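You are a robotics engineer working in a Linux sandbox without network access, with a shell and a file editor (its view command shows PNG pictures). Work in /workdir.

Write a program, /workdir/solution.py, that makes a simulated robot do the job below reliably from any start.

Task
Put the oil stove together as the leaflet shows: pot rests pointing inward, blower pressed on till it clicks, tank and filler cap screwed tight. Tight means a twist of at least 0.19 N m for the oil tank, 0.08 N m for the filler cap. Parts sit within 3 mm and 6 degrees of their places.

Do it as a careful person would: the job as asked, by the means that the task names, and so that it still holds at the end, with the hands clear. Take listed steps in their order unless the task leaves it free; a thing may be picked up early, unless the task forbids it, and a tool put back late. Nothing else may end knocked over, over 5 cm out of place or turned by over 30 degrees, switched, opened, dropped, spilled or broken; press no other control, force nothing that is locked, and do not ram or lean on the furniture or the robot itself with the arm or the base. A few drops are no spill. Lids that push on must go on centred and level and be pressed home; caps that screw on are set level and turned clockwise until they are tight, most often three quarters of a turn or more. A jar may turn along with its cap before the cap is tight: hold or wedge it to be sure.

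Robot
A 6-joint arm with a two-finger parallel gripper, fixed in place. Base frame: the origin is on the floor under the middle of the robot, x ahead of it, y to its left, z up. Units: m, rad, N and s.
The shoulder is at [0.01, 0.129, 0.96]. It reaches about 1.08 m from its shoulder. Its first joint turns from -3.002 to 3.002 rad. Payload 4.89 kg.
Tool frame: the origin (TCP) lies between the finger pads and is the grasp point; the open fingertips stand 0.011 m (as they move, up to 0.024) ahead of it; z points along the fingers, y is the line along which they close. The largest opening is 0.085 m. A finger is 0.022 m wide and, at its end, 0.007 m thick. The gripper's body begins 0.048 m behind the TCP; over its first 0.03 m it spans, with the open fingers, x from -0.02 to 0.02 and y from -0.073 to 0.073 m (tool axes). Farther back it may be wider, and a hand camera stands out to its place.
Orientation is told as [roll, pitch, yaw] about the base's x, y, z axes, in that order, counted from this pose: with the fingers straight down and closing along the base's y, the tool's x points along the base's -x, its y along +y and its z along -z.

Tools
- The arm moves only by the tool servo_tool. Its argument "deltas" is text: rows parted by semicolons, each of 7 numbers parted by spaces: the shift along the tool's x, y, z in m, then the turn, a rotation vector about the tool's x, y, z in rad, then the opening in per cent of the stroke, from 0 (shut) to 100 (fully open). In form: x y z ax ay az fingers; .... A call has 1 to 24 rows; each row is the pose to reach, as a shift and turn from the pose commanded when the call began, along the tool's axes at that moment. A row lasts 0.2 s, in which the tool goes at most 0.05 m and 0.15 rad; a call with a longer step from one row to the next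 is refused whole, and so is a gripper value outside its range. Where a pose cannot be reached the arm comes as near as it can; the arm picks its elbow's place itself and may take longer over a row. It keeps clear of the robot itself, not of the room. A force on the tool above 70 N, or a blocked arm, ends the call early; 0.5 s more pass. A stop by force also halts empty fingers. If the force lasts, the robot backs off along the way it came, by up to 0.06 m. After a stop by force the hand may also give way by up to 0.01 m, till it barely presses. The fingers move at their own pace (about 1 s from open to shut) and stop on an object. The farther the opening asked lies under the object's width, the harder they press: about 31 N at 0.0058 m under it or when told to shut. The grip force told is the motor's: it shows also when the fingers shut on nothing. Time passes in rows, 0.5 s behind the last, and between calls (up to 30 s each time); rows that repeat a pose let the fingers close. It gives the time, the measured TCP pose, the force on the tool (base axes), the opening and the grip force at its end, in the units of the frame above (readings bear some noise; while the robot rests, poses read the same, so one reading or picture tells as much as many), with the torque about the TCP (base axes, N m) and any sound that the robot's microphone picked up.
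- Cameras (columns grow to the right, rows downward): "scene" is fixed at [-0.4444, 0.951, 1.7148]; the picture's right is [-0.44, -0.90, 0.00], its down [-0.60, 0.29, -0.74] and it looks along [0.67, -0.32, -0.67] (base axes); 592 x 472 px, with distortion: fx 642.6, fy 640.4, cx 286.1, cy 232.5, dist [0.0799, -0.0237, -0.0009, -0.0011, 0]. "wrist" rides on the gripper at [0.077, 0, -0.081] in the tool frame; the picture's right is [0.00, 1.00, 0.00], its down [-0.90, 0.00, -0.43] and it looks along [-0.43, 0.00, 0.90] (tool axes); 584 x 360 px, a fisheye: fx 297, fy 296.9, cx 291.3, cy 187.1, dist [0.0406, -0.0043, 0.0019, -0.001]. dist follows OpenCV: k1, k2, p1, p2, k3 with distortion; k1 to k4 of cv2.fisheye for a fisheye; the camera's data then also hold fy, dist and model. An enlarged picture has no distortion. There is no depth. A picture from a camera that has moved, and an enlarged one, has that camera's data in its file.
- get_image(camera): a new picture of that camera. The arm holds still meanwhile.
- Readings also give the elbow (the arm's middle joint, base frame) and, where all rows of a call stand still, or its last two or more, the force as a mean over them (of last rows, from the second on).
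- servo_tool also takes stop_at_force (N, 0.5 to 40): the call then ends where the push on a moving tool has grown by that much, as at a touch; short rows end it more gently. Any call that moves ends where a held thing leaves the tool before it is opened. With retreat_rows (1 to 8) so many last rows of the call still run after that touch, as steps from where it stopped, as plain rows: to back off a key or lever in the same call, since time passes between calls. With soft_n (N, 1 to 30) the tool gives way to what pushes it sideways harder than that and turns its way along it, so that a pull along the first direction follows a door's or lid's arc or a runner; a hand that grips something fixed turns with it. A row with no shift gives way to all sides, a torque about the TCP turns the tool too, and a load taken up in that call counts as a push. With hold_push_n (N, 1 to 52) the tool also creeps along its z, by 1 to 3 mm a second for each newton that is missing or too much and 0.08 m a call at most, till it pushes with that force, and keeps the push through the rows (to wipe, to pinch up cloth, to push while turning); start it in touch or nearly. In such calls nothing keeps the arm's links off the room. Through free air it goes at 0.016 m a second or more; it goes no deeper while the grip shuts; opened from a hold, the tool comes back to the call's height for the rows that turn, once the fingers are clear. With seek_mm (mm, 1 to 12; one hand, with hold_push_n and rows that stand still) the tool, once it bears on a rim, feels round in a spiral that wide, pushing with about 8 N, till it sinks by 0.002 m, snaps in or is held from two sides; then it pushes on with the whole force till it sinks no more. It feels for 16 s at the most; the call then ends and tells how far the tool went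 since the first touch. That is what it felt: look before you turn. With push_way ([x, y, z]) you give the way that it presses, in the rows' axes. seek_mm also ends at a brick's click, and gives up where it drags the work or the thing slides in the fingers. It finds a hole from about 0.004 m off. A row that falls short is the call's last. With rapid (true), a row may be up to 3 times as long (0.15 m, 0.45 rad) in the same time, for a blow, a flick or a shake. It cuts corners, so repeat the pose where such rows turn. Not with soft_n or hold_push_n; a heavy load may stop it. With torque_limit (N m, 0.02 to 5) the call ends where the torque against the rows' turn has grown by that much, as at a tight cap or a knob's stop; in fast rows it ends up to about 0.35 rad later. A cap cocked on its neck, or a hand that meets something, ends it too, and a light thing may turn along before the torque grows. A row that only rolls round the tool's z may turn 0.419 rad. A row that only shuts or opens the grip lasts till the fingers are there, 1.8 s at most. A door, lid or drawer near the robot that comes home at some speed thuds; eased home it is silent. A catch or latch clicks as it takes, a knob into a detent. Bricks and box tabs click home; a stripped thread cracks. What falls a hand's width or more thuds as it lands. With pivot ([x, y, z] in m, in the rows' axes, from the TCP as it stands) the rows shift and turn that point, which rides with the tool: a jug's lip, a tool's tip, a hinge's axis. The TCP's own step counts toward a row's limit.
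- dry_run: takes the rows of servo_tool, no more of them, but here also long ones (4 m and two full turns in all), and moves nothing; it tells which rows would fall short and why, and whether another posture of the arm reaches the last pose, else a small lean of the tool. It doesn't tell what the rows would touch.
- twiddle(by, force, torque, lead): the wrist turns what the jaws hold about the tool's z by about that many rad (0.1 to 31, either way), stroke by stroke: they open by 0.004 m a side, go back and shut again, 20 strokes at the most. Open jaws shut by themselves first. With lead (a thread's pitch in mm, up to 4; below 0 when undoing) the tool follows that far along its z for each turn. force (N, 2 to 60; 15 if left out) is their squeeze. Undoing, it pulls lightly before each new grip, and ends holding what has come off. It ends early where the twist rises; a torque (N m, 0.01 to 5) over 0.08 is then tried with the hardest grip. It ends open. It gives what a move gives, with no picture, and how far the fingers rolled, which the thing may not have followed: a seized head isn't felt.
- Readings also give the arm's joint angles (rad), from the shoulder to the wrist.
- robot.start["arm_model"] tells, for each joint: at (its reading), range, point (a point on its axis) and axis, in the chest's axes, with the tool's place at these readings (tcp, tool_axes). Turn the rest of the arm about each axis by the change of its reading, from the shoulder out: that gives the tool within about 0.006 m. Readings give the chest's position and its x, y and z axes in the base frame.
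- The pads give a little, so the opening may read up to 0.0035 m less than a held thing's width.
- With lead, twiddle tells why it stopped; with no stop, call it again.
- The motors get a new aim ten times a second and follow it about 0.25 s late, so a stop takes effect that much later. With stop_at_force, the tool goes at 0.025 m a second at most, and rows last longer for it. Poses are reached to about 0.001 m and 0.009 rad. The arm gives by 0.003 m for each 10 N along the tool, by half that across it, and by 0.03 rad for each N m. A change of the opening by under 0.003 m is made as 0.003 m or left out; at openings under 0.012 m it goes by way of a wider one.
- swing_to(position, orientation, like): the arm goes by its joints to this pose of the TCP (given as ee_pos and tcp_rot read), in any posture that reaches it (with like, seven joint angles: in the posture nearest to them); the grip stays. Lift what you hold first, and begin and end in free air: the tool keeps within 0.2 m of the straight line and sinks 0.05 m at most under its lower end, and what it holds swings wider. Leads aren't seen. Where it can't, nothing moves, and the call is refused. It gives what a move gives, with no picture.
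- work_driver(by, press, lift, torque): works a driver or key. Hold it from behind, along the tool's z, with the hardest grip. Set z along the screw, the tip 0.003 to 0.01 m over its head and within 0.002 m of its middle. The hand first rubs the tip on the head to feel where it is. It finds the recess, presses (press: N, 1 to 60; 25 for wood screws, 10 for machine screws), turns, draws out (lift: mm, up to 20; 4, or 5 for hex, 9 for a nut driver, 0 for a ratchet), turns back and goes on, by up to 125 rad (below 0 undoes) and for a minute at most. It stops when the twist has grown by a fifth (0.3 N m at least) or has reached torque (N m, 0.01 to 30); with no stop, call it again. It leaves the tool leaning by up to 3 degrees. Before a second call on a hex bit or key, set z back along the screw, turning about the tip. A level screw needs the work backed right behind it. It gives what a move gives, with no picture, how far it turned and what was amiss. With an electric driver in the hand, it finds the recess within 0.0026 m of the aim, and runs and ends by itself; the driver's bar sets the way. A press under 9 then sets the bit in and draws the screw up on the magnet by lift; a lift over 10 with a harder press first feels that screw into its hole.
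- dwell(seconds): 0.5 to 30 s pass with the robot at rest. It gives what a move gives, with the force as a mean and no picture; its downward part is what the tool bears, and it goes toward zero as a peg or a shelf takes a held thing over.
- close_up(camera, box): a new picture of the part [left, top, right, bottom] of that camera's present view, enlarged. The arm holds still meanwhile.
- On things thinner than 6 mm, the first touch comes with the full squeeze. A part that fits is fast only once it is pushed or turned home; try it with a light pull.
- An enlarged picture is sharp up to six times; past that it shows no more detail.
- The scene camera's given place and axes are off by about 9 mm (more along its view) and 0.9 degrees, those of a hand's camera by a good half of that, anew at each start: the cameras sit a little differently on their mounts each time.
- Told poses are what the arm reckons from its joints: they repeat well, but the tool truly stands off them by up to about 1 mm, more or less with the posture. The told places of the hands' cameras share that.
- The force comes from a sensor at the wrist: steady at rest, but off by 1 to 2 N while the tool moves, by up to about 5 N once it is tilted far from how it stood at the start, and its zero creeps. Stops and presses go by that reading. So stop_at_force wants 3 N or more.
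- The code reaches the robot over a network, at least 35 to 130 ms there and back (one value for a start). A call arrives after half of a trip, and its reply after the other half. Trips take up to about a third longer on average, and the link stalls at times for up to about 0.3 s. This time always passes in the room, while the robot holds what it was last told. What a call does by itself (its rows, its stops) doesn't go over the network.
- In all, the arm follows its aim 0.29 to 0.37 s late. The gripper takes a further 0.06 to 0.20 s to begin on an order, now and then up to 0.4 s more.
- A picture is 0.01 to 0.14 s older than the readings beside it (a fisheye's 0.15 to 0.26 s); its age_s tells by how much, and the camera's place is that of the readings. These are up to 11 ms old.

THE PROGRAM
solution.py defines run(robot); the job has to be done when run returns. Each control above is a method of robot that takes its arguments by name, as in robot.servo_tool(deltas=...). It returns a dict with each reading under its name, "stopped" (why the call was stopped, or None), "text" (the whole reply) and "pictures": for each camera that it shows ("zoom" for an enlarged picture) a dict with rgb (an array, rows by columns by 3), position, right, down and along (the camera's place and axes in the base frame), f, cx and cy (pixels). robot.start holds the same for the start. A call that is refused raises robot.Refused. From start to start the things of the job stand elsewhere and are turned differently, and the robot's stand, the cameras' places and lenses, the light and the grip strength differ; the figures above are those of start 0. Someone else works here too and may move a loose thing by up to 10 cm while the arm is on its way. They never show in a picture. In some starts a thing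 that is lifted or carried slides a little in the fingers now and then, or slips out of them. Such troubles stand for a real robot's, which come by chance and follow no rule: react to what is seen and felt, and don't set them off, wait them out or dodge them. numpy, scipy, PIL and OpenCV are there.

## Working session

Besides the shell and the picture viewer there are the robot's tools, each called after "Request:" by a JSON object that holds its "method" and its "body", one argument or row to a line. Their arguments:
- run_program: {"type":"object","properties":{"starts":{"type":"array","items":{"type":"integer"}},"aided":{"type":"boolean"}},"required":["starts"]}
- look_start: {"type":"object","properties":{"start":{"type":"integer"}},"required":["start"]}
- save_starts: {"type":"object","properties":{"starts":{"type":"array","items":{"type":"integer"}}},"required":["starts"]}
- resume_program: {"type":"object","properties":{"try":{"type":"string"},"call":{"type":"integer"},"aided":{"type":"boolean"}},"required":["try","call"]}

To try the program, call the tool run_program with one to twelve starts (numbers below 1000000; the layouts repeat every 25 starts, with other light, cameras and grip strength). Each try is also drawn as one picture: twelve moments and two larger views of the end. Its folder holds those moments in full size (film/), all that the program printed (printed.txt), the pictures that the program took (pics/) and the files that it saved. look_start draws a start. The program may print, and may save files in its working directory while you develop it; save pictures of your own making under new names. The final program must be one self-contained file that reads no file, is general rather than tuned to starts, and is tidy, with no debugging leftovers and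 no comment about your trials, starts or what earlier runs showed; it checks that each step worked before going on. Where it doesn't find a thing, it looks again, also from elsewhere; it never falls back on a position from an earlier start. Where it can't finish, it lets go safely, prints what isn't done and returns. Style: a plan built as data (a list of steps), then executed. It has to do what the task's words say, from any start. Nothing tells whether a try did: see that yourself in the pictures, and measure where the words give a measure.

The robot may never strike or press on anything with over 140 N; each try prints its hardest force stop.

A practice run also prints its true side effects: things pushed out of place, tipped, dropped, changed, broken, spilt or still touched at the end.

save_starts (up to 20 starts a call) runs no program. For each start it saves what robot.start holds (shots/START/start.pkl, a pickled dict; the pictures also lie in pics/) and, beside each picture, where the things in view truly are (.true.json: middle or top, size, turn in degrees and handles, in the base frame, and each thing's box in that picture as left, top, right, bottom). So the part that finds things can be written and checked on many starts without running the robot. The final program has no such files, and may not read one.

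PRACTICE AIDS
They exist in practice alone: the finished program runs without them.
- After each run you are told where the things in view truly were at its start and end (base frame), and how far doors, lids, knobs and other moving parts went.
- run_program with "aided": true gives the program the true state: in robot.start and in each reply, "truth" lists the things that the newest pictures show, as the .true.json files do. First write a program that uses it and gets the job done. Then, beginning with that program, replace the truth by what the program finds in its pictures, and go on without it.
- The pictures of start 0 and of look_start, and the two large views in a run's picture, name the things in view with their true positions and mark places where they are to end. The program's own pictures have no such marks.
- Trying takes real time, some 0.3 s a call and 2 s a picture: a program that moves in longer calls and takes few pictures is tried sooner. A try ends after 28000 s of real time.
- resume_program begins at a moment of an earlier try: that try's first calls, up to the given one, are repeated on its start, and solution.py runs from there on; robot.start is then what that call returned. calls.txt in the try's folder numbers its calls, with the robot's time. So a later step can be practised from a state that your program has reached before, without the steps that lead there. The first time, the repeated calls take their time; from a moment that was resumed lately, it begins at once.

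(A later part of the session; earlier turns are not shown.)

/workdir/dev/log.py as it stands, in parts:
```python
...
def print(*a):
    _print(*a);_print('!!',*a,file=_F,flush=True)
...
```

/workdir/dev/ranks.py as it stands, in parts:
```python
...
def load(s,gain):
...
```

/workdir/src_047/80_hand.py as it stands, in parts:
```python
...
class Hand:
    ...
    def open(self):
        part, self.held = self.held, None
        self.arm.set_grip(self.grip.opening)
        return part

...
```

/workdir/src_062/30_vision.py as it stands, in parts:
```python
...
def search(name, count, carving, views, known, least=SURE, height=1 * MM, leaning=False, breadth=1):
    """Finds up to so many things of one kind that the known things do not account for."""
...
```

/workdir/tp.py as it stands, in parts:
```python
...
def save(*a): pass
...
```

Request:
{"method": "run_program", "body": {
  "starts": [1007,2308,3312,4417,5518,6622,7701,8802,9905,10010,11116,12224]
}}

```text
start 1007: the program ran to its end; ended at 953 s after 451 calls; force stops 0; side effects: none; picture: runs/066_start1007/film.png
truly, at the start (base frame, m): stove base middle [0.391, -0.681, 0.791], turned 179.0 degrees; air riser middle [0.831, -0.496, 0.775], turned 126.0 degrees; brass burner head middle [0.74, -0.494, 0.753], turned -178.0 degrees; flame sleeve middle [0.671, -0.732, 0.794], turned -13.0 degrees; pot rest middle [0.121, -0.821, 0.795], turned 145.0 degrees; pot rest middle [0.212, -0.845, 0.795], turned 148.0 degrees; pot rest middle [0.02, -0.818, 0.795], turned -20.0 degrees; pot rest middle [0.057, -0.508, 0.795], turned 3.0 degrees; battery blower middle [0.473, -0.49, 0.767], turned -121.0 degrees; oil tank middle [0.71, -0.622, 0.768], turned 10.0 degrees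; filler cap middle [0.201, -0.489, 0.747], turned -82.0 degrees
truly, at the end (base frame, m): stove base middle [0.391, -0.681, 0.791], turned 178.0 degrees; air riser middle [0.391, -0.681, 0.807], turned 88.0 degrees; brass burner head middle [0.391, -0.681, 0.842], turned -133.0 degrees; flame sleeve middle [0.392, -0.68, 0.826], turned -50.0 degrees; pot rest middle [0.389, -0.743, 0.852], turned -91.0 degrees; pot rest middle [0.393, -0.618, 0.852], turned 88.0 degrees; pot rest middle [0.453, -0.683, 0.852], turned -1.0 degrees; pot rest middle [0.329, -0.679, 0.852], turned 178.0 degrees; battery blower middle [0.556, -0.685, 0.813], turned 103.0 degrees; oil tank middle [0.226, -0.676, 0.882], turned -78.0 degrees; filler cap middle [0.226, -0.676, 0.926], turned -97.0 degrees
burner head into the riser: the head is not as it was
pot rest 4 into a socket, fin inward: the pot rest is not as it was
The stove is put together.

start 2308: the program ran to its end; ended at 856 s after 422 calls; force stops 0; side effects: none; picture: runs/066_start2308/film.png
truly, at the start (base frame, m): stove base middle [0.542, 0.604, 0.791], turned -122.0 degrees; air riser middle [0.17, 0.876, 0.775], turned -62.0 degrees; brass burner head middle [0.238, 0.657, 0.753], turned 123.0 degrees; flame sleeve middle [0.435, 0.818, 0.794], turned -57.0 degrees; pot rest middle [0.655, 0.251, 0.795], turned 14.0 degrees; pot rest middle [0.739, 0.46, 0.795], turned -138.0 degrees; pot rest middle [0.618, 0.374, 0.795], turned -53.0 degrees; pot rest middle [0.866, 0.231, 0.795], turned 11.0 degrees; battery blower middle [0.284, 0.75, 0.767], turned -20.0 degrees; oil tank middle [0.358, 0.958, 0.768], turned -167.0 degrees; filler cap middle [0.853, 0.504, 0.747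], turned 61.0 degrees
truly, at the end (base frame, m): stove base middle [0.542, 0.604, 0.791], turned -122.0 degrees; air riser middle [0.541, 0.604, 0.807], turned -104.0 degrees; brass burner head middle [0.541, 0.603, 0.842], turned 101.0 degrees; flame sleeve middle [0.541, 0.605, 0.826], turned -74.0 degrees; pot rest middle [0.489, 0.637, 0.852], turned 148.0 degrees; pot rest middle [0.509, 0.551, 0.852], turned -122.0 degrees; pot rest middle [0.595, 0.571, 0.852], turned -31.0 degrees; pot rest middle [0.574, 0.657, 0.852], turned 58.0 degrees; battery blower middle [0.628, 0.744, 0.813], turned -151.0 degrees; oil tank middle [0.455, 0.463, 0.882], turned 11.0 degrees; filler cap middle [0.455, 0.463, 0.926], turned 45.0 degrees
The stove is put together.

start 3312: the program ran to its end; ended at 991 s after 469 calls; force stops 0; side effects: none; picture: runs/066_start3312/film.png
truly, at the start (base frame, m): stove base middle [0.72, -0.326, 0.791], turned -133.0 degrees; air riser middle [0.826, -0.032, 0.775], turned 147.0 degrees; brass burner head middle [0.674, -0.132, 0.753], turned 175.0 degrees; flame sleeve middle [0.904, -0.109, 0.794], turned -56.0 degrees; pot rest middle [0.52, -0.753, 0.795], turned 100.0 degrees; pot rest middle [0.34, -0.572, 0.795], turned 0.0 degrees; pot rest middle [0.363, -0.396, 0.795], turned -177.0 degrees; pot rest middle [0.587, -0.566, 0.795], turned 140.0 degrees; battery blower middle [0.869, 0.085, 0.767], turned -34.0 degrees; oil tank middle [1.104, -0.246, 0.768], turned 27.0 degrees; filler cap middle [0.489, -0.306, 0.747], turned -132.0 degrees
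truly, at the end (base frame, m): stove base middle [0.719, -0.326, 0.791], turned -133.0 degrees; air riser middle [0.72, -0.327, 0.807], turned 114.0 degrees; brass burner head middle [0.719, -0.327, 0.842], turned 163.0 degrees; flame sleeve middle [0.72, -0.326, 0.826], turned -72.0 degrees; pot rest middle [0.674, -0.284, 0.852], turned 137.0 degrees; pot rest middle [0.765, -0.369, 0.852], turned -43.0 degrees; pot rest middle [0.761, -0.281, 0.852], turned 47.0 degrees; pot rest middle [0.677, -0.372, 0.852], turned -132.0 degrees; battery blower middle [0.831, -0.205, 0.813], turned 122.0 degrees; oil tank middle [0.607, -0.448, 0.882], turned -58.0 degrees; filler cap middle [0.607, -0.448, 0.926], turned -152.0 degrees
flame sleeve into the bowl: the sleeve is not as it was
blower pressed onto the spigot: the fingers met something on the way to the blower
The stove is put together.

start 4417: the program ran to its end; ended at 991 s after 454 calls; force stops 0; side effects: none; picture: runs/066_start4417/film.png
truly, at the start (base frame, m): stove base middle [0.547, -0.341, 0.791], turned -170.0 degrees; air riser middle [0.972, -0.167, 0.775], turned 171.0 degrees; brass burner head middle [0.876, -0.043, 0.753], turned -43.0 degrees; flame sleeve middle [0.863, -0.219, 0.794], turned 75.0 degrees; pot rest middle [0.402, -0.441, 0.774], turned 84.0 degrees; pot rest middle [0.271, -0.653, 0.795], turned 96.0 degrees; pot rest middle [0.452, -0.793, 0.795], turned 125.0 degrees; pot rest middle [0.685, -0.578, 0.795], turned -23.0 degrees; battery blower middle [0.81, 0.048, 0.767], turned -165.0 degrees; oil tank middle [0.733, -0.066, 0.768], turned -71.0 degrees; filler cap middle [0.245, -0.484, 0.747], turned -63.0 degrees; pot rest block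 middle [0.38, -0.606, 0.758], turned -45.0 degrees
truly, at the end (base frame, m): stove base middle [0.547, -0.341, 0.791], turned -170.0 degrees; air riser middle [0.548, -0.341, 0.807], turned 141.0 degrees; brass burner head middle [0.548, -0.341, 0.842], turned -80.0 degrees; flame sleeve middle [0.547, -0.341, 0.826], turned 49.0 degrees; pot rest middle [0.609, -0.33, 0.852], turned 10.0 degrees; pot rest middle [0.486, -0.352, 0.852], turned -170.0 degrees; pot rest middle [0.536, -0.28, 0.852], turned 100.0 degrees; pot rest middle [0.559, -0.402, 0.852], turned -80.0 degrees; battery blower middle [0.71, -0.312, 0.813], turned 86.0 degrees; oil tank middle [0.385, -0.37, 0.882], turned 115.0 degrees; filler cap middle [0.385, -0.37, 0.926], turned -71.0 degrees
The stove is put together.

start 5518: the program ran to its end; ended at 1487 s after 779 calls; force stops 0; side effects: none; picture: runs/066_start5518/film.png
truly, at the start (base frame, m): stove base middle [0.658, 0.487, 0.791], turned 46.0 degrees; air riser middle [0.347, 0.861, 0.775], turned 77.0 degrees; brass burner head middle [0.378, 0.65, 0.753], turned 128.0 degrees; flame sleeve middle [0.563, 0.752, 0.794], turned -10.0 degrees; pot rest middle [0.783, 0.391, 0.795], turned -147.0 degrees; pot rest middle [0.673, 0.239, 0.795], turned 90.0 degrees; pot rest middle [0.904, 0.208, 0.795], turned -128.0 degrees; pot rest middle [0.808, 0.238, 0.795], turned -110.0 degrees; battery blower middle [0.237, 0.794, 0.767], turned 33.0 degrees; oil tank middle [0.408, 0.534, 0.768], turned -67.0 degrees; filler cap middle [0.708, 0.303, 0.747], turned 131.0 degrees
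truly, at the end (base frame, m): stove base middle [0.659, 0.488, 0.791], turned 46.0 degrees; air riser middle [0.659, 0.488, 0.807], turned 44.0 degrees; brass burner head middle [0.659, 0.488, 0.842], turned 114.0 degrees; flame sleeve middle [0.659, 0.488, 0.826], turned -33.0 degrees; pot rest middle [0.615, 0.531, 0.852], turned 136.0 degrees; pot rest middle [0.704, 0.445, 0.852], turned -44.0 degrees; pot rest middle [0.616, 0.443, 0.852], turned -134.0 degrees; pot rest middle [0.703, 0.533, 0.852], turned 46.0 degrees; battery blower middle [0.544, 0.37, 0.813], turned -165.0 degrees; oil tank middle [0.774, 0.606, 0.882], turned -134.0 degrees; filler cap middle [0.774, 0.606, 0.926], turned 42.0 degrees
oil tank screwed onto the valve: the tank slipped out of the fingers
oil tank screwed onto the valve: the tank does not get tight
The stove is put together.

start 6622: the program ran to its end; ended at 916 s after 441 calls; force stops 0; side effects: none; picture: runs/066_start6622/film.png
truly, at the start (base frame, m): stove base middle [0.525, 0.539, 0.791], turned -45.0 degrees; air riser middle [0.597, 0.758, 0.775], turned 153.0 degrees; brass burner head middle [0.204, 0.681, 0.753], turned 146.0 degrees; flame sleeve middle [0.5, 0.945, 0.794], turned -101.0 degrees; pot rest middle [0.73, 0.588, 0.795], turned 42.0 degrees; pot rest middle [0.804, 0.217, 0.795], turned 106.0 degrees; pot rest middle [0.495, 0.339, 0.795], turned -37.0 degrees; pot rest middle [0.785, 0.537, 0.795], turned -167.0 degrees; battery blower middle [0.348, 0.725, 0.767], turned -102.0 degrees; oil tank middle [0.202, 0.812, 0.768], turned -40.0 degrees; filler cap middle [0.661, 0.326, 0.747], turned -147.0 degrees
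truly, at the end (base frame, m): stove base middle [0.525, 0.539, 0.791], turned -45.0 degrees; air riser middle [0.525, 0.539, 0.807], turned 153.0 degrees; brass burner head middle [0.525, 0.539, 0.842], turned 121.0 degrees; flame sleeve middle [0.525, 0.539, 0.826], turned -116.0 degrees; pot rest middle [0.569, 0.582, 0.852], turned 45.0 degrees; pot rest middle [0.568, 0.495, 0.852], turned -45.0 degrees; pot rest middle [0.481, 0.583, 0.852], turned 135.0 degrees; pot rest middle [0.481, 0.495, 0.852], turned -135.0 degrees; battery blower middle [0.408, 0.655, 0.813], turned -165.0 degrees; oil tank middle [0.641, 0.422, 0.882], turned -74.0 degrees; filler cap middle [0.641, 0.422, 0.926], turned -134.0 degrees
oil tank screwed onto the valve: the tank is not as it was
The stove is put together.

start 7701: the program ran to its end; ended at 1192 s after 546 calls; force stops 0; side effects: none; picture: runs/066_start7701/film.png
truly, at the start (base frame, m): stove base middle [0.609, 0.552, 0.791], turned -48.0 degrees; air riser middle [0.415, 0.491, 0.775], turned -145.0 degrees; brass burner head middle [0.509, 0.788, 0.753], turned -41.0 degrees; flame sleeve middle [0.43, 0.975, 0.794], turned 11.0 degrees; pot rest middle [0.943, 0.545, 0.795], turned 122.0 degrees; pot rest middle [0.871, 0.435, 0.795], turned 133.0 degrees; pot rest middle [0.864, 0.328, 0.795], turned -29.0 degrees; pot rest middle [0.637, 0.275, 0.795], turned 15.0 degrees; battery blower middle [0.348, 0.779, 0.767], turned 87.0 degrees; oil tank middle [0.254, 0.672, 0.768], turned -97.0 degrees; filler cap middle [0.587, 0.325, 0.747], turned 113.0 degrees; pot rest block middle [0.773, 0.271, 0.758], turned 49.0 degrees
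truly, at the end (base frame, m): stove base middle [0.609, 0.552, 0.791], turned -48.0 degrees; air riser middle [0.609, 0.552, 0.807], turned -138.0 degrees; brass burner head middle [0.609, 0.552, 0.842], turned -45.0 degrees; flame sleeve middle [0.609, 0.552, 0.826], turned -35.0 degrees; pot rest middle [0.651, 0.506, 0.852], turned -48.0 degrees; pot rest middle [0.563, 0.51, 0.852], turned -138.0 degrees; pot rest middle [0.655, 0.594, 0.852], turned 42.0 degrees; pot rest middle [0.567, 0.597, 0.852], turned 132.0 degrees; battery blower middle [0.498, 0.674, 0.813], turned 152.0 degrees; oil tank middle [0.72, 0.43, 0.882], turned -16.0 degrees; filler cap middle [0.72, 0.43, 0.926], turned 104.0 degrees
oil tank screwed onto the valve: the tank slipped out of the fingers
oil tank screwed onto the valve: the tank slipped out of the fingers
The stove is put together.

start 8802: the program ran to its end; ended at 1583 s after 737 calls; force stops 0; side effects: none; picture: runs/066_start8802/film.png
truly, at the start (base frame, m): stove base middle [0.513, 0.555, 0.791], turned 53.0 degrees; air riser middle [0.177, 0.609, 0.775], turned -15.0 degrees; brass burner head middle [0.385, 0.688, 0.753], turned 32.0 degrees; flame sleeve middle [0.433, 0.807, 0.794], turned 171.0 degrees; pot rest middle [0.77, 0.527, 0.795], turned -74.0 degrees; pot rest middle [0.546, 0.258, 0.795], turned -82.0 degrees; pot rest middle [0.634, 0.378, 0.795], turned 39.0 degrees; pot rest middle [0.882, 0.43, 0.795], turned -49.0 degrees; battery blower middle [0.255, 0.692, 0.767], turned -62.0 degrees; oil tank middle [0.27, 0.916, 0.768], turned 74.0 degrees; filler cap middle [0.56, 0.343, 0.747], turned -19.0 degrees
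truly, at the end (base frame, m): stove base middle [0.513, 0.555, 0.791], turned 53.0 degrees; air riser middle [0.513, 0.554, 0.807], turned 59.0 degrees; brass burner head middle [0.513, 0.554, 0.842], turned 10.0 degrees; flame sleeve middle [0.513, 0.555, 0.826], turned 153.0 degrees; pot rest middle [0.475, 0.505, 0.852], turned -127.0 degrees; pot rest middle [0.563, 0.517, 0.852], turned -38.0 degrees; pot rest middle [0.551, 0.604, 0.852], turned 53.0 degrees; pot rest middle [0.464, 0.592, 0.852], turned 143.0 degrees; battery blower middle [0.413, 0.424, 0.813], turned -151.0 degrees; oil tank middle [0.614, 0.686, 0.882], turned 66.0 degrees; filler cap middle [0.614, 0.686, 0.926], turned -92.0 degrees
air riser onto the peg: the riser slipped out of the fingers
pot rest 1 into a socket, fin inward: the pot rest slipped out of the fingers
pot rest 4 into a socket, fin inward: the pot rest cannot be taken in a way that suits its seat
pot rest 4 into a socket, fin inward: the arm was held up (stopped in row 18: the arm was blocked (hand on something outside); the commanded pose is now the measured one)
pot rest 4 into a socket, fin inward: the pot rest slipped out of the fingers
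blower pressed onto the spigot: the blower slipped out of the fingers
oil tank screwed onto the valve: the tank slipped out of the fingers
oil tank screwed onto the valve: the tank slipped out of the fingers
The stove is put together.

start 9905: the program ran to its end; ended at 888 s after 425 calls; force stops 0; side effects: none; picture: runs/066_start9905/film.png
truly, at the start (base frame, m): stove base middle [0.615, -0.1, 0.791], turned -90.0 degrees; air riser middle [0.646, 0.15, 0.775], turned -110.0 degrees; brass burner head middle [0.854, 0.292, 0.753], turned -76.0 degrees; flame sleeve middle [0.834, 0.097, 0.794], turned 23.0 degrees; pot rest middle [0.841, -0.38, 0.795], turned 143.0 degrees; pot rest middle [0.529, -0.38, 0.795], turned 146.0 degrees; pot rest middle [0.787, -0.184, 0.795], turned 1.0 degrees; pot rest middle [0.8, -0.577, 0.795], turned -55.0 degrees; battery blower middle [0.799, -0.06, 0.767], turned -17.0 degrees; oil tank middle [0.628, 0.27, 0.768], turned -109.0 degrees; filler cap middle [0.68, -0.363, 0.747], turned -10.0 degrees
truly, at the end (base frame, m): stove base middle [0.614, -0.1, 0.791], turned -90.0 degrees; air riser middle [0.614, -0.101, 0.807], turned -146.0 degrees; brass burner head middle [0.614, -0.101, 0.842], turned -121.0 degrees; flame sleeve middle [0.614, -0.1, 0.826], turned 12.0 degrees; pot rest middle [0.553, -0.101, 0.852], turned -179.0 degrees; pot rest middle [0.614, -0.038, 0.852], turned 90.0 degrees; pot rest middle [0.615, -0.162, 0.852], turned -89.0 degrees; pot rest middle [0.677, -0.1, 0.852], turned 0.0 degrees; battery blower middle [0.613, 0.065, 0.813], turned 151.0 degrees; oil tank middle [0.616, -0.265, 0.882], turned -90.0 degrees; filler cap middle [0.616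, -0.265, 0.926], turned -51.0 degrees
pot rest 1 into a socket, fin inward: the pot rest is not as it was
The stove is put together.

start 10010: the program ran to its end; ended at 1240 s after 620 calls; force stops 0; side effects: none; picture: runs/066_start10010/film.png
truly, at the start (base frame, m): stove base middle [0.709, -0.165, 0.791], turned -134.0 degrees; air riser middle [0.815, 0.071, 0.775], turned -118.0 degrees; brass burner head middle [0.926, -0.043, 0.753], turned -156.0 degrees; flame sleeve middle [0.996, 0.024, 0.794], turned 138.0 degrees; pot rest middle [0.527, -0.072, 0.795], turned -88.0 degrees; pot rest middle [0.419, -0.23, 0.795], turned 30.0 degrees; pot rest middle [0.672, -0.547, 0.795], turned -83.0 degrees; pot rest middle [0.285, -0.4, 0.795], turned -103.0 degrees; battery blower middle [0.927, 0.172, 0.767], turned 76.0 degrees; oil tank middle [0.671, 0.07, 0.768], turned -161.0 degrees; filler cap middle [0.536, -0.353, 0.747], turned 120.0 degrees; pot rest block middle [0.451, -0.394, 0.758], turned -45.0 degrees
truly, at the end (base frame, m): stove base middle [0.708, -0.165, 0.791], turned -134.0 degrees; air riser middle [0.708, -0.165, 0.807], turned -137.0 degrees; brass burner head middle [0.708, -0.165, 0.842], turned -177.0 degrees; flame sleeve middle [0.709, -0.164, 0.826], turned 52.0 degrees; pot rest middle [0.664, -0.122, 0.852], turned 136.0 degrees; pot rest middle [0.665, -0.21, 0.852], turned -134.0 degrees; pot rest middle [0.754, -0.208, 0.852], turned -44.0 degrees; pot rest middle [0.752, -0.12, 0.852], turned 46.0 degrees; battery blower middle [0.823, -0.046, 0.813], turned 151.0 degrees; oil tank middle [0.594, -0.284, 0.882], turned -78.0 degrees; filler cap middle [0.594, -0.284, 0.926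], turned 66.0 degrees
filler cap screwed onto the tank: the cap slipped out of the fingers
The stove is put together.

start 11116: the program ran to its end; ended at 942 s after 469 calls; force stops 0; side effects: none; picture: runs/066_start11116/film.png
truly, at the start (base frame, m): stove base middle [0.533, 0.471, 0.791], turned -45.0 degrees; air riser middle [0.139, 0.602, 0.775], turned 103.0 degrees; brass burner head middle [0.37, 0.398, 0.753], turned -69.0 degrees; flame sleeve middle [0.275, 0.784, 0.794], turned 152.0 degrees; pot rest middle [0.849, 0.174, 0.795], turned 168.0 degrees; pot rest middle [0.624, 0.115, 0.795], turned 7.0 degrees; pot rest middle [0.903, 0.404, 0.795], turned 104.0 degrees; pot rest middle [0.767, 0.467, 0.795], turned 168.0 degrees; battery blower middle [0.141, 0.737, 0.767], turned -1.0 degrees; oil tank middle [0.239, 0.565, 0.768], turned 25.0 degrees; filler cap middle [0.422, 0.338, 0.747], turned -159.0 degrees
truly, at the end (base frame, m): stove base middle [0.533, 0.471, 0.791], turned -45.0 degrees; air riser middle [0.534, 0.472, 0.807], turned 65.0 degrees; brass burner head middle [0.534, 0.471, 0.842], turned -73.0 degrees; flame sleeve middle [0.534, 0.471, 0.826], turned 120.0 degrees; pot rest middle [0.577, 0.426, 0.852], turned -45.0 degrees; pot rest middle [0.578, 0.515, 0.852], turned 45.0 degrees; pot rest middle [0.49, 0.515, 0.852], turned 135.0 degrees; pot rest middle [0.489, 0.428, 0.852], turned -135.0 degrees; battery blower middle [0.417, 0.589, 0.813], turned -165.0 degrees; oil tank middle [0.649, 0.354, 0.882], turned -1.0 degrees; filler cap middle [0.649, 0.354, 0.926], turned 174.0 degrees
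The stove is put together.

start 12224: the program ran to its end; ended at 838 s after 422 calls; force stops 0; side effects: none; picture: runs/066_start12224/film.png
truly, at the start (base frame, m): stove base middle [0.603, 0.398, 0.791], turned 51.0 degrees; air riser middle [0.587, 0.628, 0.775], turned -51.0 degrees; brass burner head middle [0.389, 0.468, 0.753], turned -98.0 degrees; flame sleeve middle [0.399, 0.812, 0.794], turned -119.0 degrees; pot rest middle [0.634, 0.128, 0.795], turned -58.0 degrees; pot rest middle [0.722, 0.28, 0.795], turned -142.0 degrees; pot rest middle [0.832, 0.049, 0.795], turned 9.0 degrees; pot rest middle [0.69, 0.176, 0.795], turned -146.0 degrees; battery blower middle [0.235, 0.571, 0.767], turned 91.0 degrees; oil tank middle [0.309, 0.638, 0.768], turned 134.0 degrees; filler cap middle [0.819, 0.305, 0.747], turned -143.0 degrees
truly, at the end (base frame, m): stove base middle [0.603, 0.398, 0.791], turned 50.0 degrees; air riser middle [0.603, 0.398, 0.807], turned -66.0 degrees; brass burner head middle [0.602, 0.398, 0.842], turned -117.0 degrees; flame sleeve middle [0.603, 0.398, 0.826], turned -159.0 degrees; pot rest middle [0.651, 0.358, 0.852], turned -39.0 degrees; pot rest middle [0.564, 0.35, 0.852], turned -130.0 degrees; pot rest middle [0.643, 0.446, 0.852], turned 51.0 degrees; pot rest middle [0.555, 0.437, 0.852], turned 140.0 degrees; battery blower middle [0.498, 0.27, 0.813], turned -160.0 degrees; oil tank middle [0.708, 0.525, 0.882], turned -40.0 degrees; filler cap middle [0.708, 0.525, 0.926], turned -150.0 degrees
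The stove is put together.
```

```bash
cd /workdir; cat > /tmp/cams.py <<'E'
import json,glob,sys
d=sys.argv[1];a,b=float(sys.argv[2]),float(sys.argv[3])
fs=sorted(glob.glob(d+'/pics/*_zoom.json'))
cl=[l.split()[:2] for l in open(d+'/calls.txt') if 'close_up' in l]
for f,c in list(zip(fs,cl)):
    if a<=float(c[1])<=b:
        j=json.load(open(f)); print(f[-13:-10],*c,*['%.3f'%x for x in j['position']],'|',*['%.2f'%x for x in j['along']])
E
python /tmp/cams.py runs/066_start5518 560 1330
```

```text
314 276 562.6 0.399 0.484 0.896 | -0.03 0.60 -0.80
323 284 582.5 0.492 0.533 1.063 | 0.37 0.45 -0.81
326 287 586.9 0.669 0.460 1.026 | -0.35 0.65 -0.67
329 290 591.7 0.540 0.591 1.089 | 0.15 0.18 -0.97
332 293 596.2 0.384 0.691 1.026 | 0.71 -0.21 -0.67
337 297 609.9 0.470 0.578 0.934 | 0.47 0.34 -0.81
343 303 620.1 0.481 0.588 0.879 | 0.48 0.33 -0.81
346 306 626.6 0.749 0.518 0.984 | 0.14 0.56 -0.81
350 310 631.4 0.750 0.517 0.965 | 0.14 0.57 -0.81
571 522 1014.7 0.750 0.519 0.952 | 0.15 0.56 -0.81
580 530 1029.7 0.670 0.519 1.062 | 0.44 0.37 -0.82
583 533 1034.0 0.830 0.413 1.026 | -0.22 0.71 -0.67
586 536 1038.9 0.639 0.492 1.090 | 0.17 0.15 -0.97
589 539 1043.5 0.593 0.693 1.026 | 0.66 -0.33 -0.67
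593 543 1056.3 0.747 0.504 1.033 | 0.14 0.56 -0.81
751 697 1326.3 0.733 0.510 1.030 | 0.22 0.53 -0.82
```

```bash
cd /workdir; python - <<'E'
L=[l.split() for l in open('runs/066_start5518/calls.txt')]
t=[float(l[1]) for l in L if l[0].isdigit()]; n=[int(l[0]) for l in L if l[0].isdigit()]
def show(a,b): print(a,' '.join('%.1f'%(t[i]-t[i-1]) for i in range(1,len(t)) if a<=n[i]<=b))
show(311,400); show(480,522); show(544,600); show(660,697)
E
grep -h -A14 "== oil tank" runs/*_start{18,43,68,93,118,143}/log.txt 2>/dev/null | grep -E "wring|move True" | cut -c1-200 | head -12
```

```text
311 1.6 1.2 1.1 1.7 3.1 1.4 1.3 1.3 2.2 3.1 1.1 1.1 1.2 1.5 3.1 2.2 3.1 1.1 1.1 1.2 1.3 3.1 1.7 3.2 1.1 1.1 1.1 1.5 3.2 1.3 3.1 1.1 1.2 1.1 1.5 3.1 1.3 3.2 1.1 1.1 1.1 1.5 3.1 1.3 3.2 1.1 1.1 1.1 1.5 3.2 1.3 3.2 1.2 1.1 1.1 1.6 3.1 2.1 3.1 1.2 1.1 1.4 1.5 3.2 1.3 3.1 1.1 1.1 1.1 1.4 3.1 1.9 3.4 1.1 1.1 1.4 1.3 3.2 1.3 3.3 1.1 1.1 1.2 1.5 3.1 2.1 3.2 1.2 1.1 1.1
480 1.4 3.1 1.1 1.1 1.1 1.6 3.1 1.7 3.1 1.2 1.4 1.1 1.5 3.1 2.2 2.9 1.1 1.1 1.1 1.6 3.1 1.3 3.1 1.1 1.2 1.1 1.7 3.1 2.2 3.1 1.2 1.1 1.1 1.6 3.1 1.3 3.1 1.1 1.2 1.1 1.5 1.1 0.0
544 1.3 3.9 1.5 3.2 1.3 1.3 1.3 1.3 1.4 1.3 1.7 3.1 1.4 1.1 1.1 1.5 3.1 1.4 3.1 1.1 1.1 1.1 1.3 3.1 1.4 3.1 1.1 1.1 1.1 1.6 3.1 1.3 3.1 1.1 1.2 1.1 1.5 3.1 1.1 3.1 1.1 1.2 1.1 1.5 3.1 1.8 3.1 1.1 1.1 1.2 1.3 3.1 1.3 3.2 1.2 1.1 1.2
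660 1.6 3.1 1.7 3.1 1.2 1.1 1.1 1.5 3.1 1.8 3.1 1.1 1.1 1.1 1.6 3.1 1.3 3.1 1.2 1.1 1.1 1.3 2.2 1.3 2.2 1.1 1.1 1.1 1.4 1.1 1.2 1.1 1.1 1.1 1.3 4.2 1.0 0.1
move True <389.9 577.7 767.0 mm 60.5 70.1 -40.2 deg> <-6.2 0.0 74.8 mm 0.0 150.0 0.0 deg> <773.3 605.2 834.6 mm -0.0 -0.0 105.9 deg>
wring 2.356 <772.5 605.8 838.3 mm 0.1 0.1 -28.8 deg> [-0.8 -3.1 0.7] [0.23 -0.17 0.13] 
move True <388.9 577.1 767.3 mm 60.6 70.0 -40.4 deg> <-6.2 0.0 74.8 mm 0.0 150.0 0.0 deg> <771.6 605.8 834.2 mm -0.0 -0.0 106.0 deg>
wring 2.356 <772.0 606.1 837.7 mm 0.1 -0.0 -29.0 deg> [1.8 3.3 -0.1] [-0.07 0.08 -0.05] 
move True <389.4 576.7 767.2 mm 60.5 70.0 -40.3 deg> <-6.2 0.0 74.8 mm 0.0 150.0 0.0 deg> <772.2 605.4 834.6 mm -0.1 0.0 106.0 deg>
```

```bash
cd /workdir; python - <<'E'
from PIL import Image
d='runs/066_start5518/pics/'
ims=[Image.open(d+f'{n}_zoom.png').convert('RGB') for n in (337,343,350,571,593,751)]
W=Image.new('RGB',(1200,800))
for i,im in enumerate(ims): W.paste(im.resize((400,400)),((i%3)*400,(i//3)*400))
W.save('v/c5518.png')
E
```

```text
(no output)
```

View /workdir/v/c5518.png

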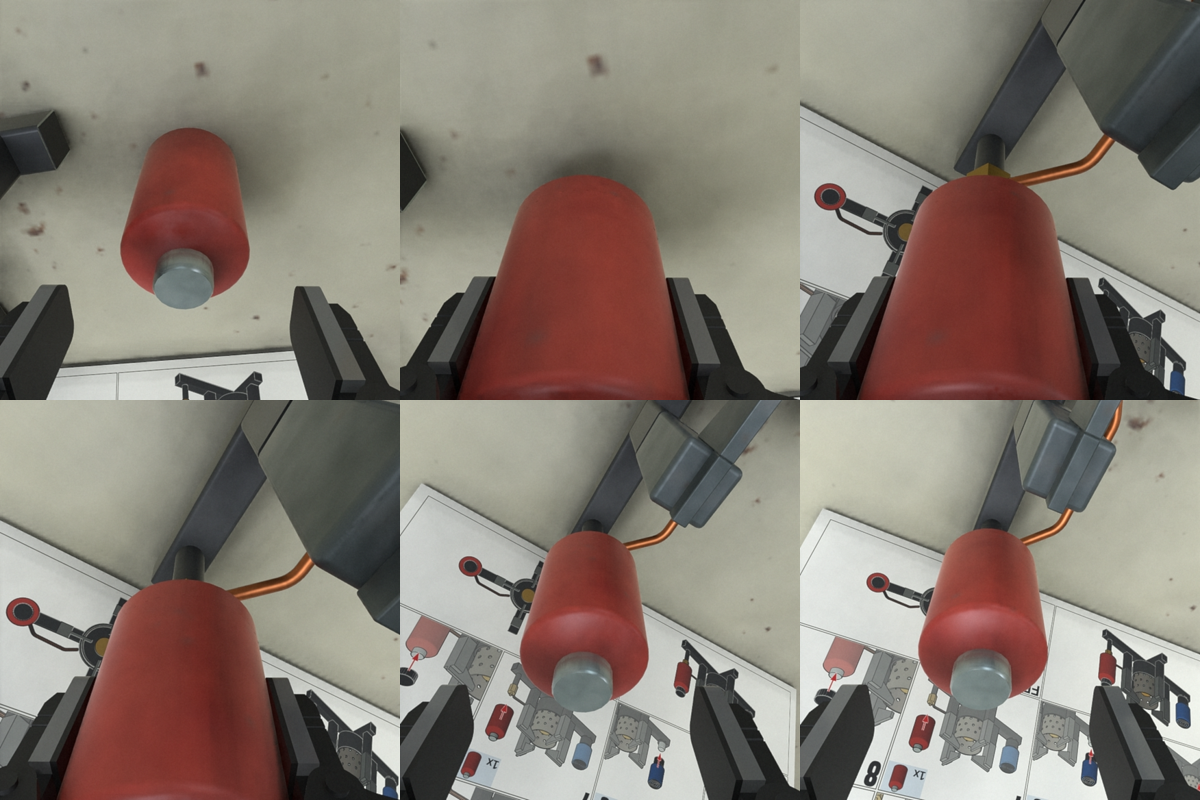

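```bash
cd /workdir; python - <<'E'
import glob,re
rows=[]
for f in sorted(glob.glob('runs/0[3-6]*/log.txt')):
    s=open(f).read()
    if '== oil tank' not in s or '== filler' not in s: continue
    part=s[s.index('== oil tank'):s.index('== filler')]
    w=re.findall(r'^wring (\S+) <\S+ \S+ (\S+) mm.*?\] \[.*?\] ?(.*)$',part,re.M)
    if not w: continue
    tot=0
    for a,z,st in w:
        m=re.search(r'row (\d+)',st); tot+=(int(m[1])*0.125 if m else float(a))
    n=int(re.search(r'start(\d+)',f)[1]); rows.append((n%25,n,len(w),float(w[0][0]),round(tot,1),part.count('!!')))
for r in sorted(rows): print(r,end='; ')
E
```

```text
(0, 50, 4, 5.498, 18.9, 0); (0, 100, 4, 5.498, 18.9, 1); (0, 125, 4, 5.498, 18.9, 0); (1, 101, 4, 5.498, 18.9, 1); (1, 126, 4, 5.498, 18.9, 0); (1, 176, 5, 5.498, 19.2, 1); (2, 2, 4, 5.498, 19.0, 3); (2, 102, 4, 5.498, 18.9, 1); (2, 127, 4, 5.498, 18.9, 0); (3, 53, 6, 4.974, 12.9, 1); (3, 78, 4, 4.974, 16.2, 0); (3, 103, 4, 4.974, 16.0, 0); (3, 128, 4, 4.712, 16.0, 0); (3, 178, 5, 4.712, 16.3, 1); (4, 79, 4, 4.974, 16.0, 1); (4, 104, 4, 4.974, 16.2, 0); (4, 129, 4, 4.974, 16.2, 0); (5, 80, 4, 4.974, 16.0, 0); (5, 105, 4, 4.974, 16.0, 1); (5, 130, 4, 4.974, 16.2, 0); (5, 180, 5, 4.974, 16.4, 1); (6, 56, 4, 4.974, 16.0, 0); (6, 81, 4, 4.974, 16.2, 0); (6, 106, 4, 4.974, 16.0, 0); (6, 131, 4, 4.974, 16.0, 0); (6, 181, 5, 4.974, 16.3, 1); (7, 132, 4, 5.498, 18.9, 0); (8, 83, 9, 4.974, 11.9, 2); (8, 108, 4, 4.974, 15.1, 0); (8, 133, 4, 4.974, 16.2, 0); (9, 9, 4, 5.498, 18.9, 3); (9, 84, 4, 5.236, 16.3, 0); (9, 109, 4, 5.236, 16.2, 0); (9, 134, 4, 5.236, 16.2, 0); (9, 134, 4, 5.236, 18.7, 2); (10, 85, 4, 5.236, 18.7, 0); (10, 110, 4, 5.236, 16.3, 0); (10, 135, 4, 5.236, 18.7, 0); (11, 61, 7, 3.142, 19.1, 1); (11, 111, 4, 5.498, 18.9, 0); (11, 136, 4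, 5.498, 18.9, 0); (12, 87, 4, 4.974, 16.2, 0); (12, 112, 4, 4.974, 15.9, 0); (12, 137, 4, 4.974, 16.0, 0); (13, 13, 4, 5.498, 19.0, 2); (13, 113, 4, 5.236, 18.7, 0); (13, 138, 4, 5.498, 18.9, 0); (14, 114, 4, 5.236, 18.7, 0); (14, 139, 4, 5.236, 18.7, 0); (15, 90, 4, 5.498, 18.9, 0); (15, 115, 4, 5.498, 18.9, 0); (15, 140, 4, 5.498, 18.9, 0); (16, 91, 6, 2.094, 18.9, 1); (16, 116, 5, 2.094, 19.0, 1); (17, 17, 4, 5.236, 18.7, 2); (17, 92, 8, 2.618, 19.0, 0); (17, 142, 4, 5.236, 18.7, 0); (18, 93, 9, 2.356, 19.1, 0); (18, 118, 18, 1.047, 18.9, 1); (19, 94, 7, 2.88, 19.0, 0); (19, 119, 7, 2.88, 18.9, 0); (20, 20, 4, 5.498, 18.9, 2); (20, 95, 5, 4.451, 19.1, 0); (20, 120, 5, 4.451, 19.1, 0); (21, 96, 4, 5.498, 18.9, 0); (21, 121, 4, 5.498, 18.9, 0); (22, 97, 4, 5.498, 18.9, 0); (22, 122, 4, 5.498, 18.9, 0); (23, 73, 4, 4.712, 16.0, 0); (23, 98, 4, 4.712, 16.0, 0); (23, 123, 4, 5.498, 18.9, 0); (24, 124, 6, 3.403, 18.9, 0); 
```

```bash
cd /workdir; cat > solution.py <<'E'
def run(robot):
    print(" | ".join(l for l in robot.start["text"].split("\n") if not l.startswith(("chest","elbow","joint"))))
    r=robot.get_image(camera="scene")
    print([(t["name"],t["centre"],t["yaw"],t["tilt"]) for t in r.get("truth",[]) if "tank" in t["name"]])
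E
```

```text
(no output)
```

Request:
{"method": "resume_program", "body": {
  "try": "066_start5518",
  "call": 331,
  "aided": true
}}

```text
start 5518: the program ran to its end; ended at 667 s after 1 calls; force stops 0; side effects: stove tank is still touched; picture: runs/067_start5518/film.png
truly, at the start (base frame, m): stove base middle [0.658, 0.487, 0.791], turned 46.0 degrees; air riser middle [0.347, 0.861, 0.775], turned 77.0 degrees; brass burner head middle [0.378, 0.65, 0.753], turned 128.0 degrees; flame sleeve middle [0.563, 0.752, 0.794], turned -10.0 degrees; pot rest middle [0.783, 0.391, 0.795], turned -147.0 degrees; pot rest middle [0.673, 0.239, 0.795], turned 90.0 degrees; pot rest middle [0.904, 0.208, 0.795], turned -128.0 degrees; pot rest middle [0.808, 0.238, 0.795], turned -110.0 degrees; battery blower middle [0.237, 0.794, 0.767], turned 33.0 degrees; oil tank middle [0.408, 0.534, 0.768], turned -67.0 degrees; filler cap middle [0.708, 0.303, 0.747], turned 131.0 degrees
truly, at the end (base frame, m): stove base middle [0.658, 0.487, 0.791], turned 46.0 degrees; air riser middle [0.658, 0.487, 0.807], turned 44.0 degrees; brass burner head middle [0.658, 0.488, 0.841], turned 114.0 degrees; flame sleeve middle [0.658, 0.487, 0.826], turned -32.0 degrees; pot rest middle [0.613, 0.53, 0.852], turned 136.0 degrees; pot rest middle [0.702, 0.444, 0.852], turned -44.0 degrees; pot rest middle [0.615, 0.442, 0.852], turned -134.0 degrees; pot rest middle [0.701, 0.532, 0.852], turned 46.0 degrees; battery blower middle [0.543, 0.368, 0.813], turned -164.0 degrees; oil tank middle [0.773, 0.606, 0.886], turned 150.0 degrees; filler cap middle [0.708, 0.303, 0.747], turned 131.0 degrees; leaflet middle [0.818, 0.766,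 0.873], turned -46.0 degrees; pot rest block middle [0.818, 0.309, 0.758], turned 45.0 degrees
clock: 667.4 | ee_pos: [0.7722, 0.6053, 0.8863] | tcp_rot: [0.0, -0.176, 1.323] | ft_force: [-10.4, -7.9, 16.7] | mean force: [-10.58, -8.13, 16.71] | wrist_torque: [0.1, -0.54, -0.05] | opening: 0.0557 | grasp_force: 29.4
[('oil tank', [0.773, 0.606, 0.886], 150.0, 0)]
```

Request:
{"method": "resume_program", "body": {
  "try": "066_start5518",
  "call": 332,
  "aided": true
}}

```text
start 5518: the program ran to its end; ended at 671 s after 1 calls; force stops 0; side effects: stove tank is still touched; picture: runs/068_start5518/film.png
truly, at the start (base frame, m): stove base middle [0.658, 0.487, 0.791], turned 46.0 degrees; air riser middle [0.347, 0.861, 0.775], turned 77.0 degrees; brass burner head middle [0.378, 0.65, 0.753], turned 128.0 degrees; flame sleeve middle [0.563, 0.752, 0.794], turned -10.0 degrees; pot rest middle [0.783, 0.391, 0.795], turned -147.0 degrees; pot rest middle [0.673, 0.239, 0.795], turned 90.0 degrees; pot rest middle [0.904, 0.208, 0.795], turned -128.0 degrees; pot rest middle [0.808, 0.238, 0.795], turned -110.0 degrees; battery blower middle [0.237, 0.794, 0.767], turned 33.0 degrees; oil tank middle [0.408, 0.534, 0.768], turned -67.0 degrees; filler cap middle [0.708, 0.303, 0.747], turned 131.0 degrees
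truly, at the end (base frame, m): stove base middle [0.658, 0.487, 0.791], turned 46.0 degrees; air riser middle [0.658, 0.487, 0.807], turned 44.0 degrees; brass burner head middle [0.658, 0.488, 0.842], turned 114.0 degrees; flame sleeve middle [0.658, 0.487, 0.826], turned -33.0 degrees; pot rest middle [0.613, 0.53, 0.852], turned 136.0 degrees; pot rest middle [0.702, 0.444, 0.852], turned -44.0 degrees; pot rest middle [0.615, 0.443, 0.852], turned -134.0 degrees; pot rest middle [0.701, 0.532, 0.852], turned 46.0 degrees; battery blower middle [0.543, 0.369, 0.813], turned -164.0 degrees; oil tank middle [0.773, 0.606, 0.886], turned 75.0 degrees; filler cap middle [0.708, 0.303, 0.747], turned 131.0 degrees; leaflet middle [0.818, 0.766, 0.873], turned -46.0 degrees; pot rest block middle [0.818, 0.309, 0.758], turned 45.0 degrees
clock: 670.5 | ee_pos: [0.7725, 0.6054, 0.8861] | tcp_rot: [0.002, -0.157, 0.014] | ft_force: [-0.5, 2.8, 1.3] | wrist_torque: [0.58, 0.04, 0.03] | opening: 0.0557 | grasp_force: 29.7
[('oil tank', [0.773, 0.606, 0.886], 75.0, 0)]
```

Request:
{"method": "resume_program", "body": {
  "try": "066_start5518",
  "call": 334,
  "aided": true
}}

```text
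start 5518: the program ran to its end; ended at 675 s after 1 calls; force stops 0; side effects: stove tank is still touched; picture: runs/069_start5518/film.png
truly, at the start (base frame, m): stove base middle [0.658, 0.487, 0.791], turned 46.0 degrees; air riser middle [0.347, 0.861, 0.775], turned 77.0 degrees; brass burner head middle [0.378, 0.65, 0.753], turned 128.0 degrees; flame sleeve middle [0.563, 0.752, 0.794], turned -10.0 degrees; pot rest middle [0.783, 0.391, 0.795], turned -147.0 degrees; pot rest middle [0.673, 0.239, 0.795], turned 90.0 degrees; pot rest middle [0.904, 0.208, 0.795], turned -128.0 degrees; pot rest middle [0.808, 0.238, 0.795], turned -110.0 degrees; battery blower middle [0.237, 0.794, 0.767], turned 33.0 degrees; oil tank middle [0.408, 0.534, 0.768], turned -67.0 degrees; filler cap middle [0.708, 0.303, 0.747], turned 131.0 degrees
truly, at the end (base frame, m): stove base middle [0.658, 0.487, 0.791], turned 46.0 degrees; air riser middle [0.658, 0.487, 0.807], turned 44.0 degrees; brass burner head middle [0.658, 0.488, 0.841], turned 114.0 degrees; flame sleeve middle [0.658, 0.487, 0.826], turned -33.0 degrees; pot rest middle [0.613, 0.53, 0.852], turned 136.0 degrees; pot rest middle [0.702, 0.444, 0.852], turned -44.0 degrees; pot rest middle [0.615, 0.443, 0.852], turned -134.0 degrees; pot rest middle [0.701, 0.532, 0.852], turned 46.0 degrees; battery blower middle [0.543, 0.369, 0.813], turned -164.0 degrees; oil tank middle [0.773, 0.606, 0.886], turned 144.0 degrees; filler cap middle [0.708, 0.303, 0.747], turned 131.0 degrees; leaflet middle [0.818, 0.766, 0.873], turned -46.0 degrees; pot rest block middle [0.818, 0.309, 0.758], turned 45.0 degrees
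clock: 675.4 | ee_pos: [0.772, 0.6049, 0.8863] | tcp_rot: [-0.003, -0.176, 1.32] | ft_force: [-2.0, -0.8, 6.1] | wrist_torque: [-0.03, -0.1, -0.05] | opening: 0.072 | grasp_force: 0.1
[('oil tank', [0.773, 0.606, 0.886], 144.0, 0)]
```

```bash
cd /workdir; cp final_062.py solution.py
```

```text
(no output)
```

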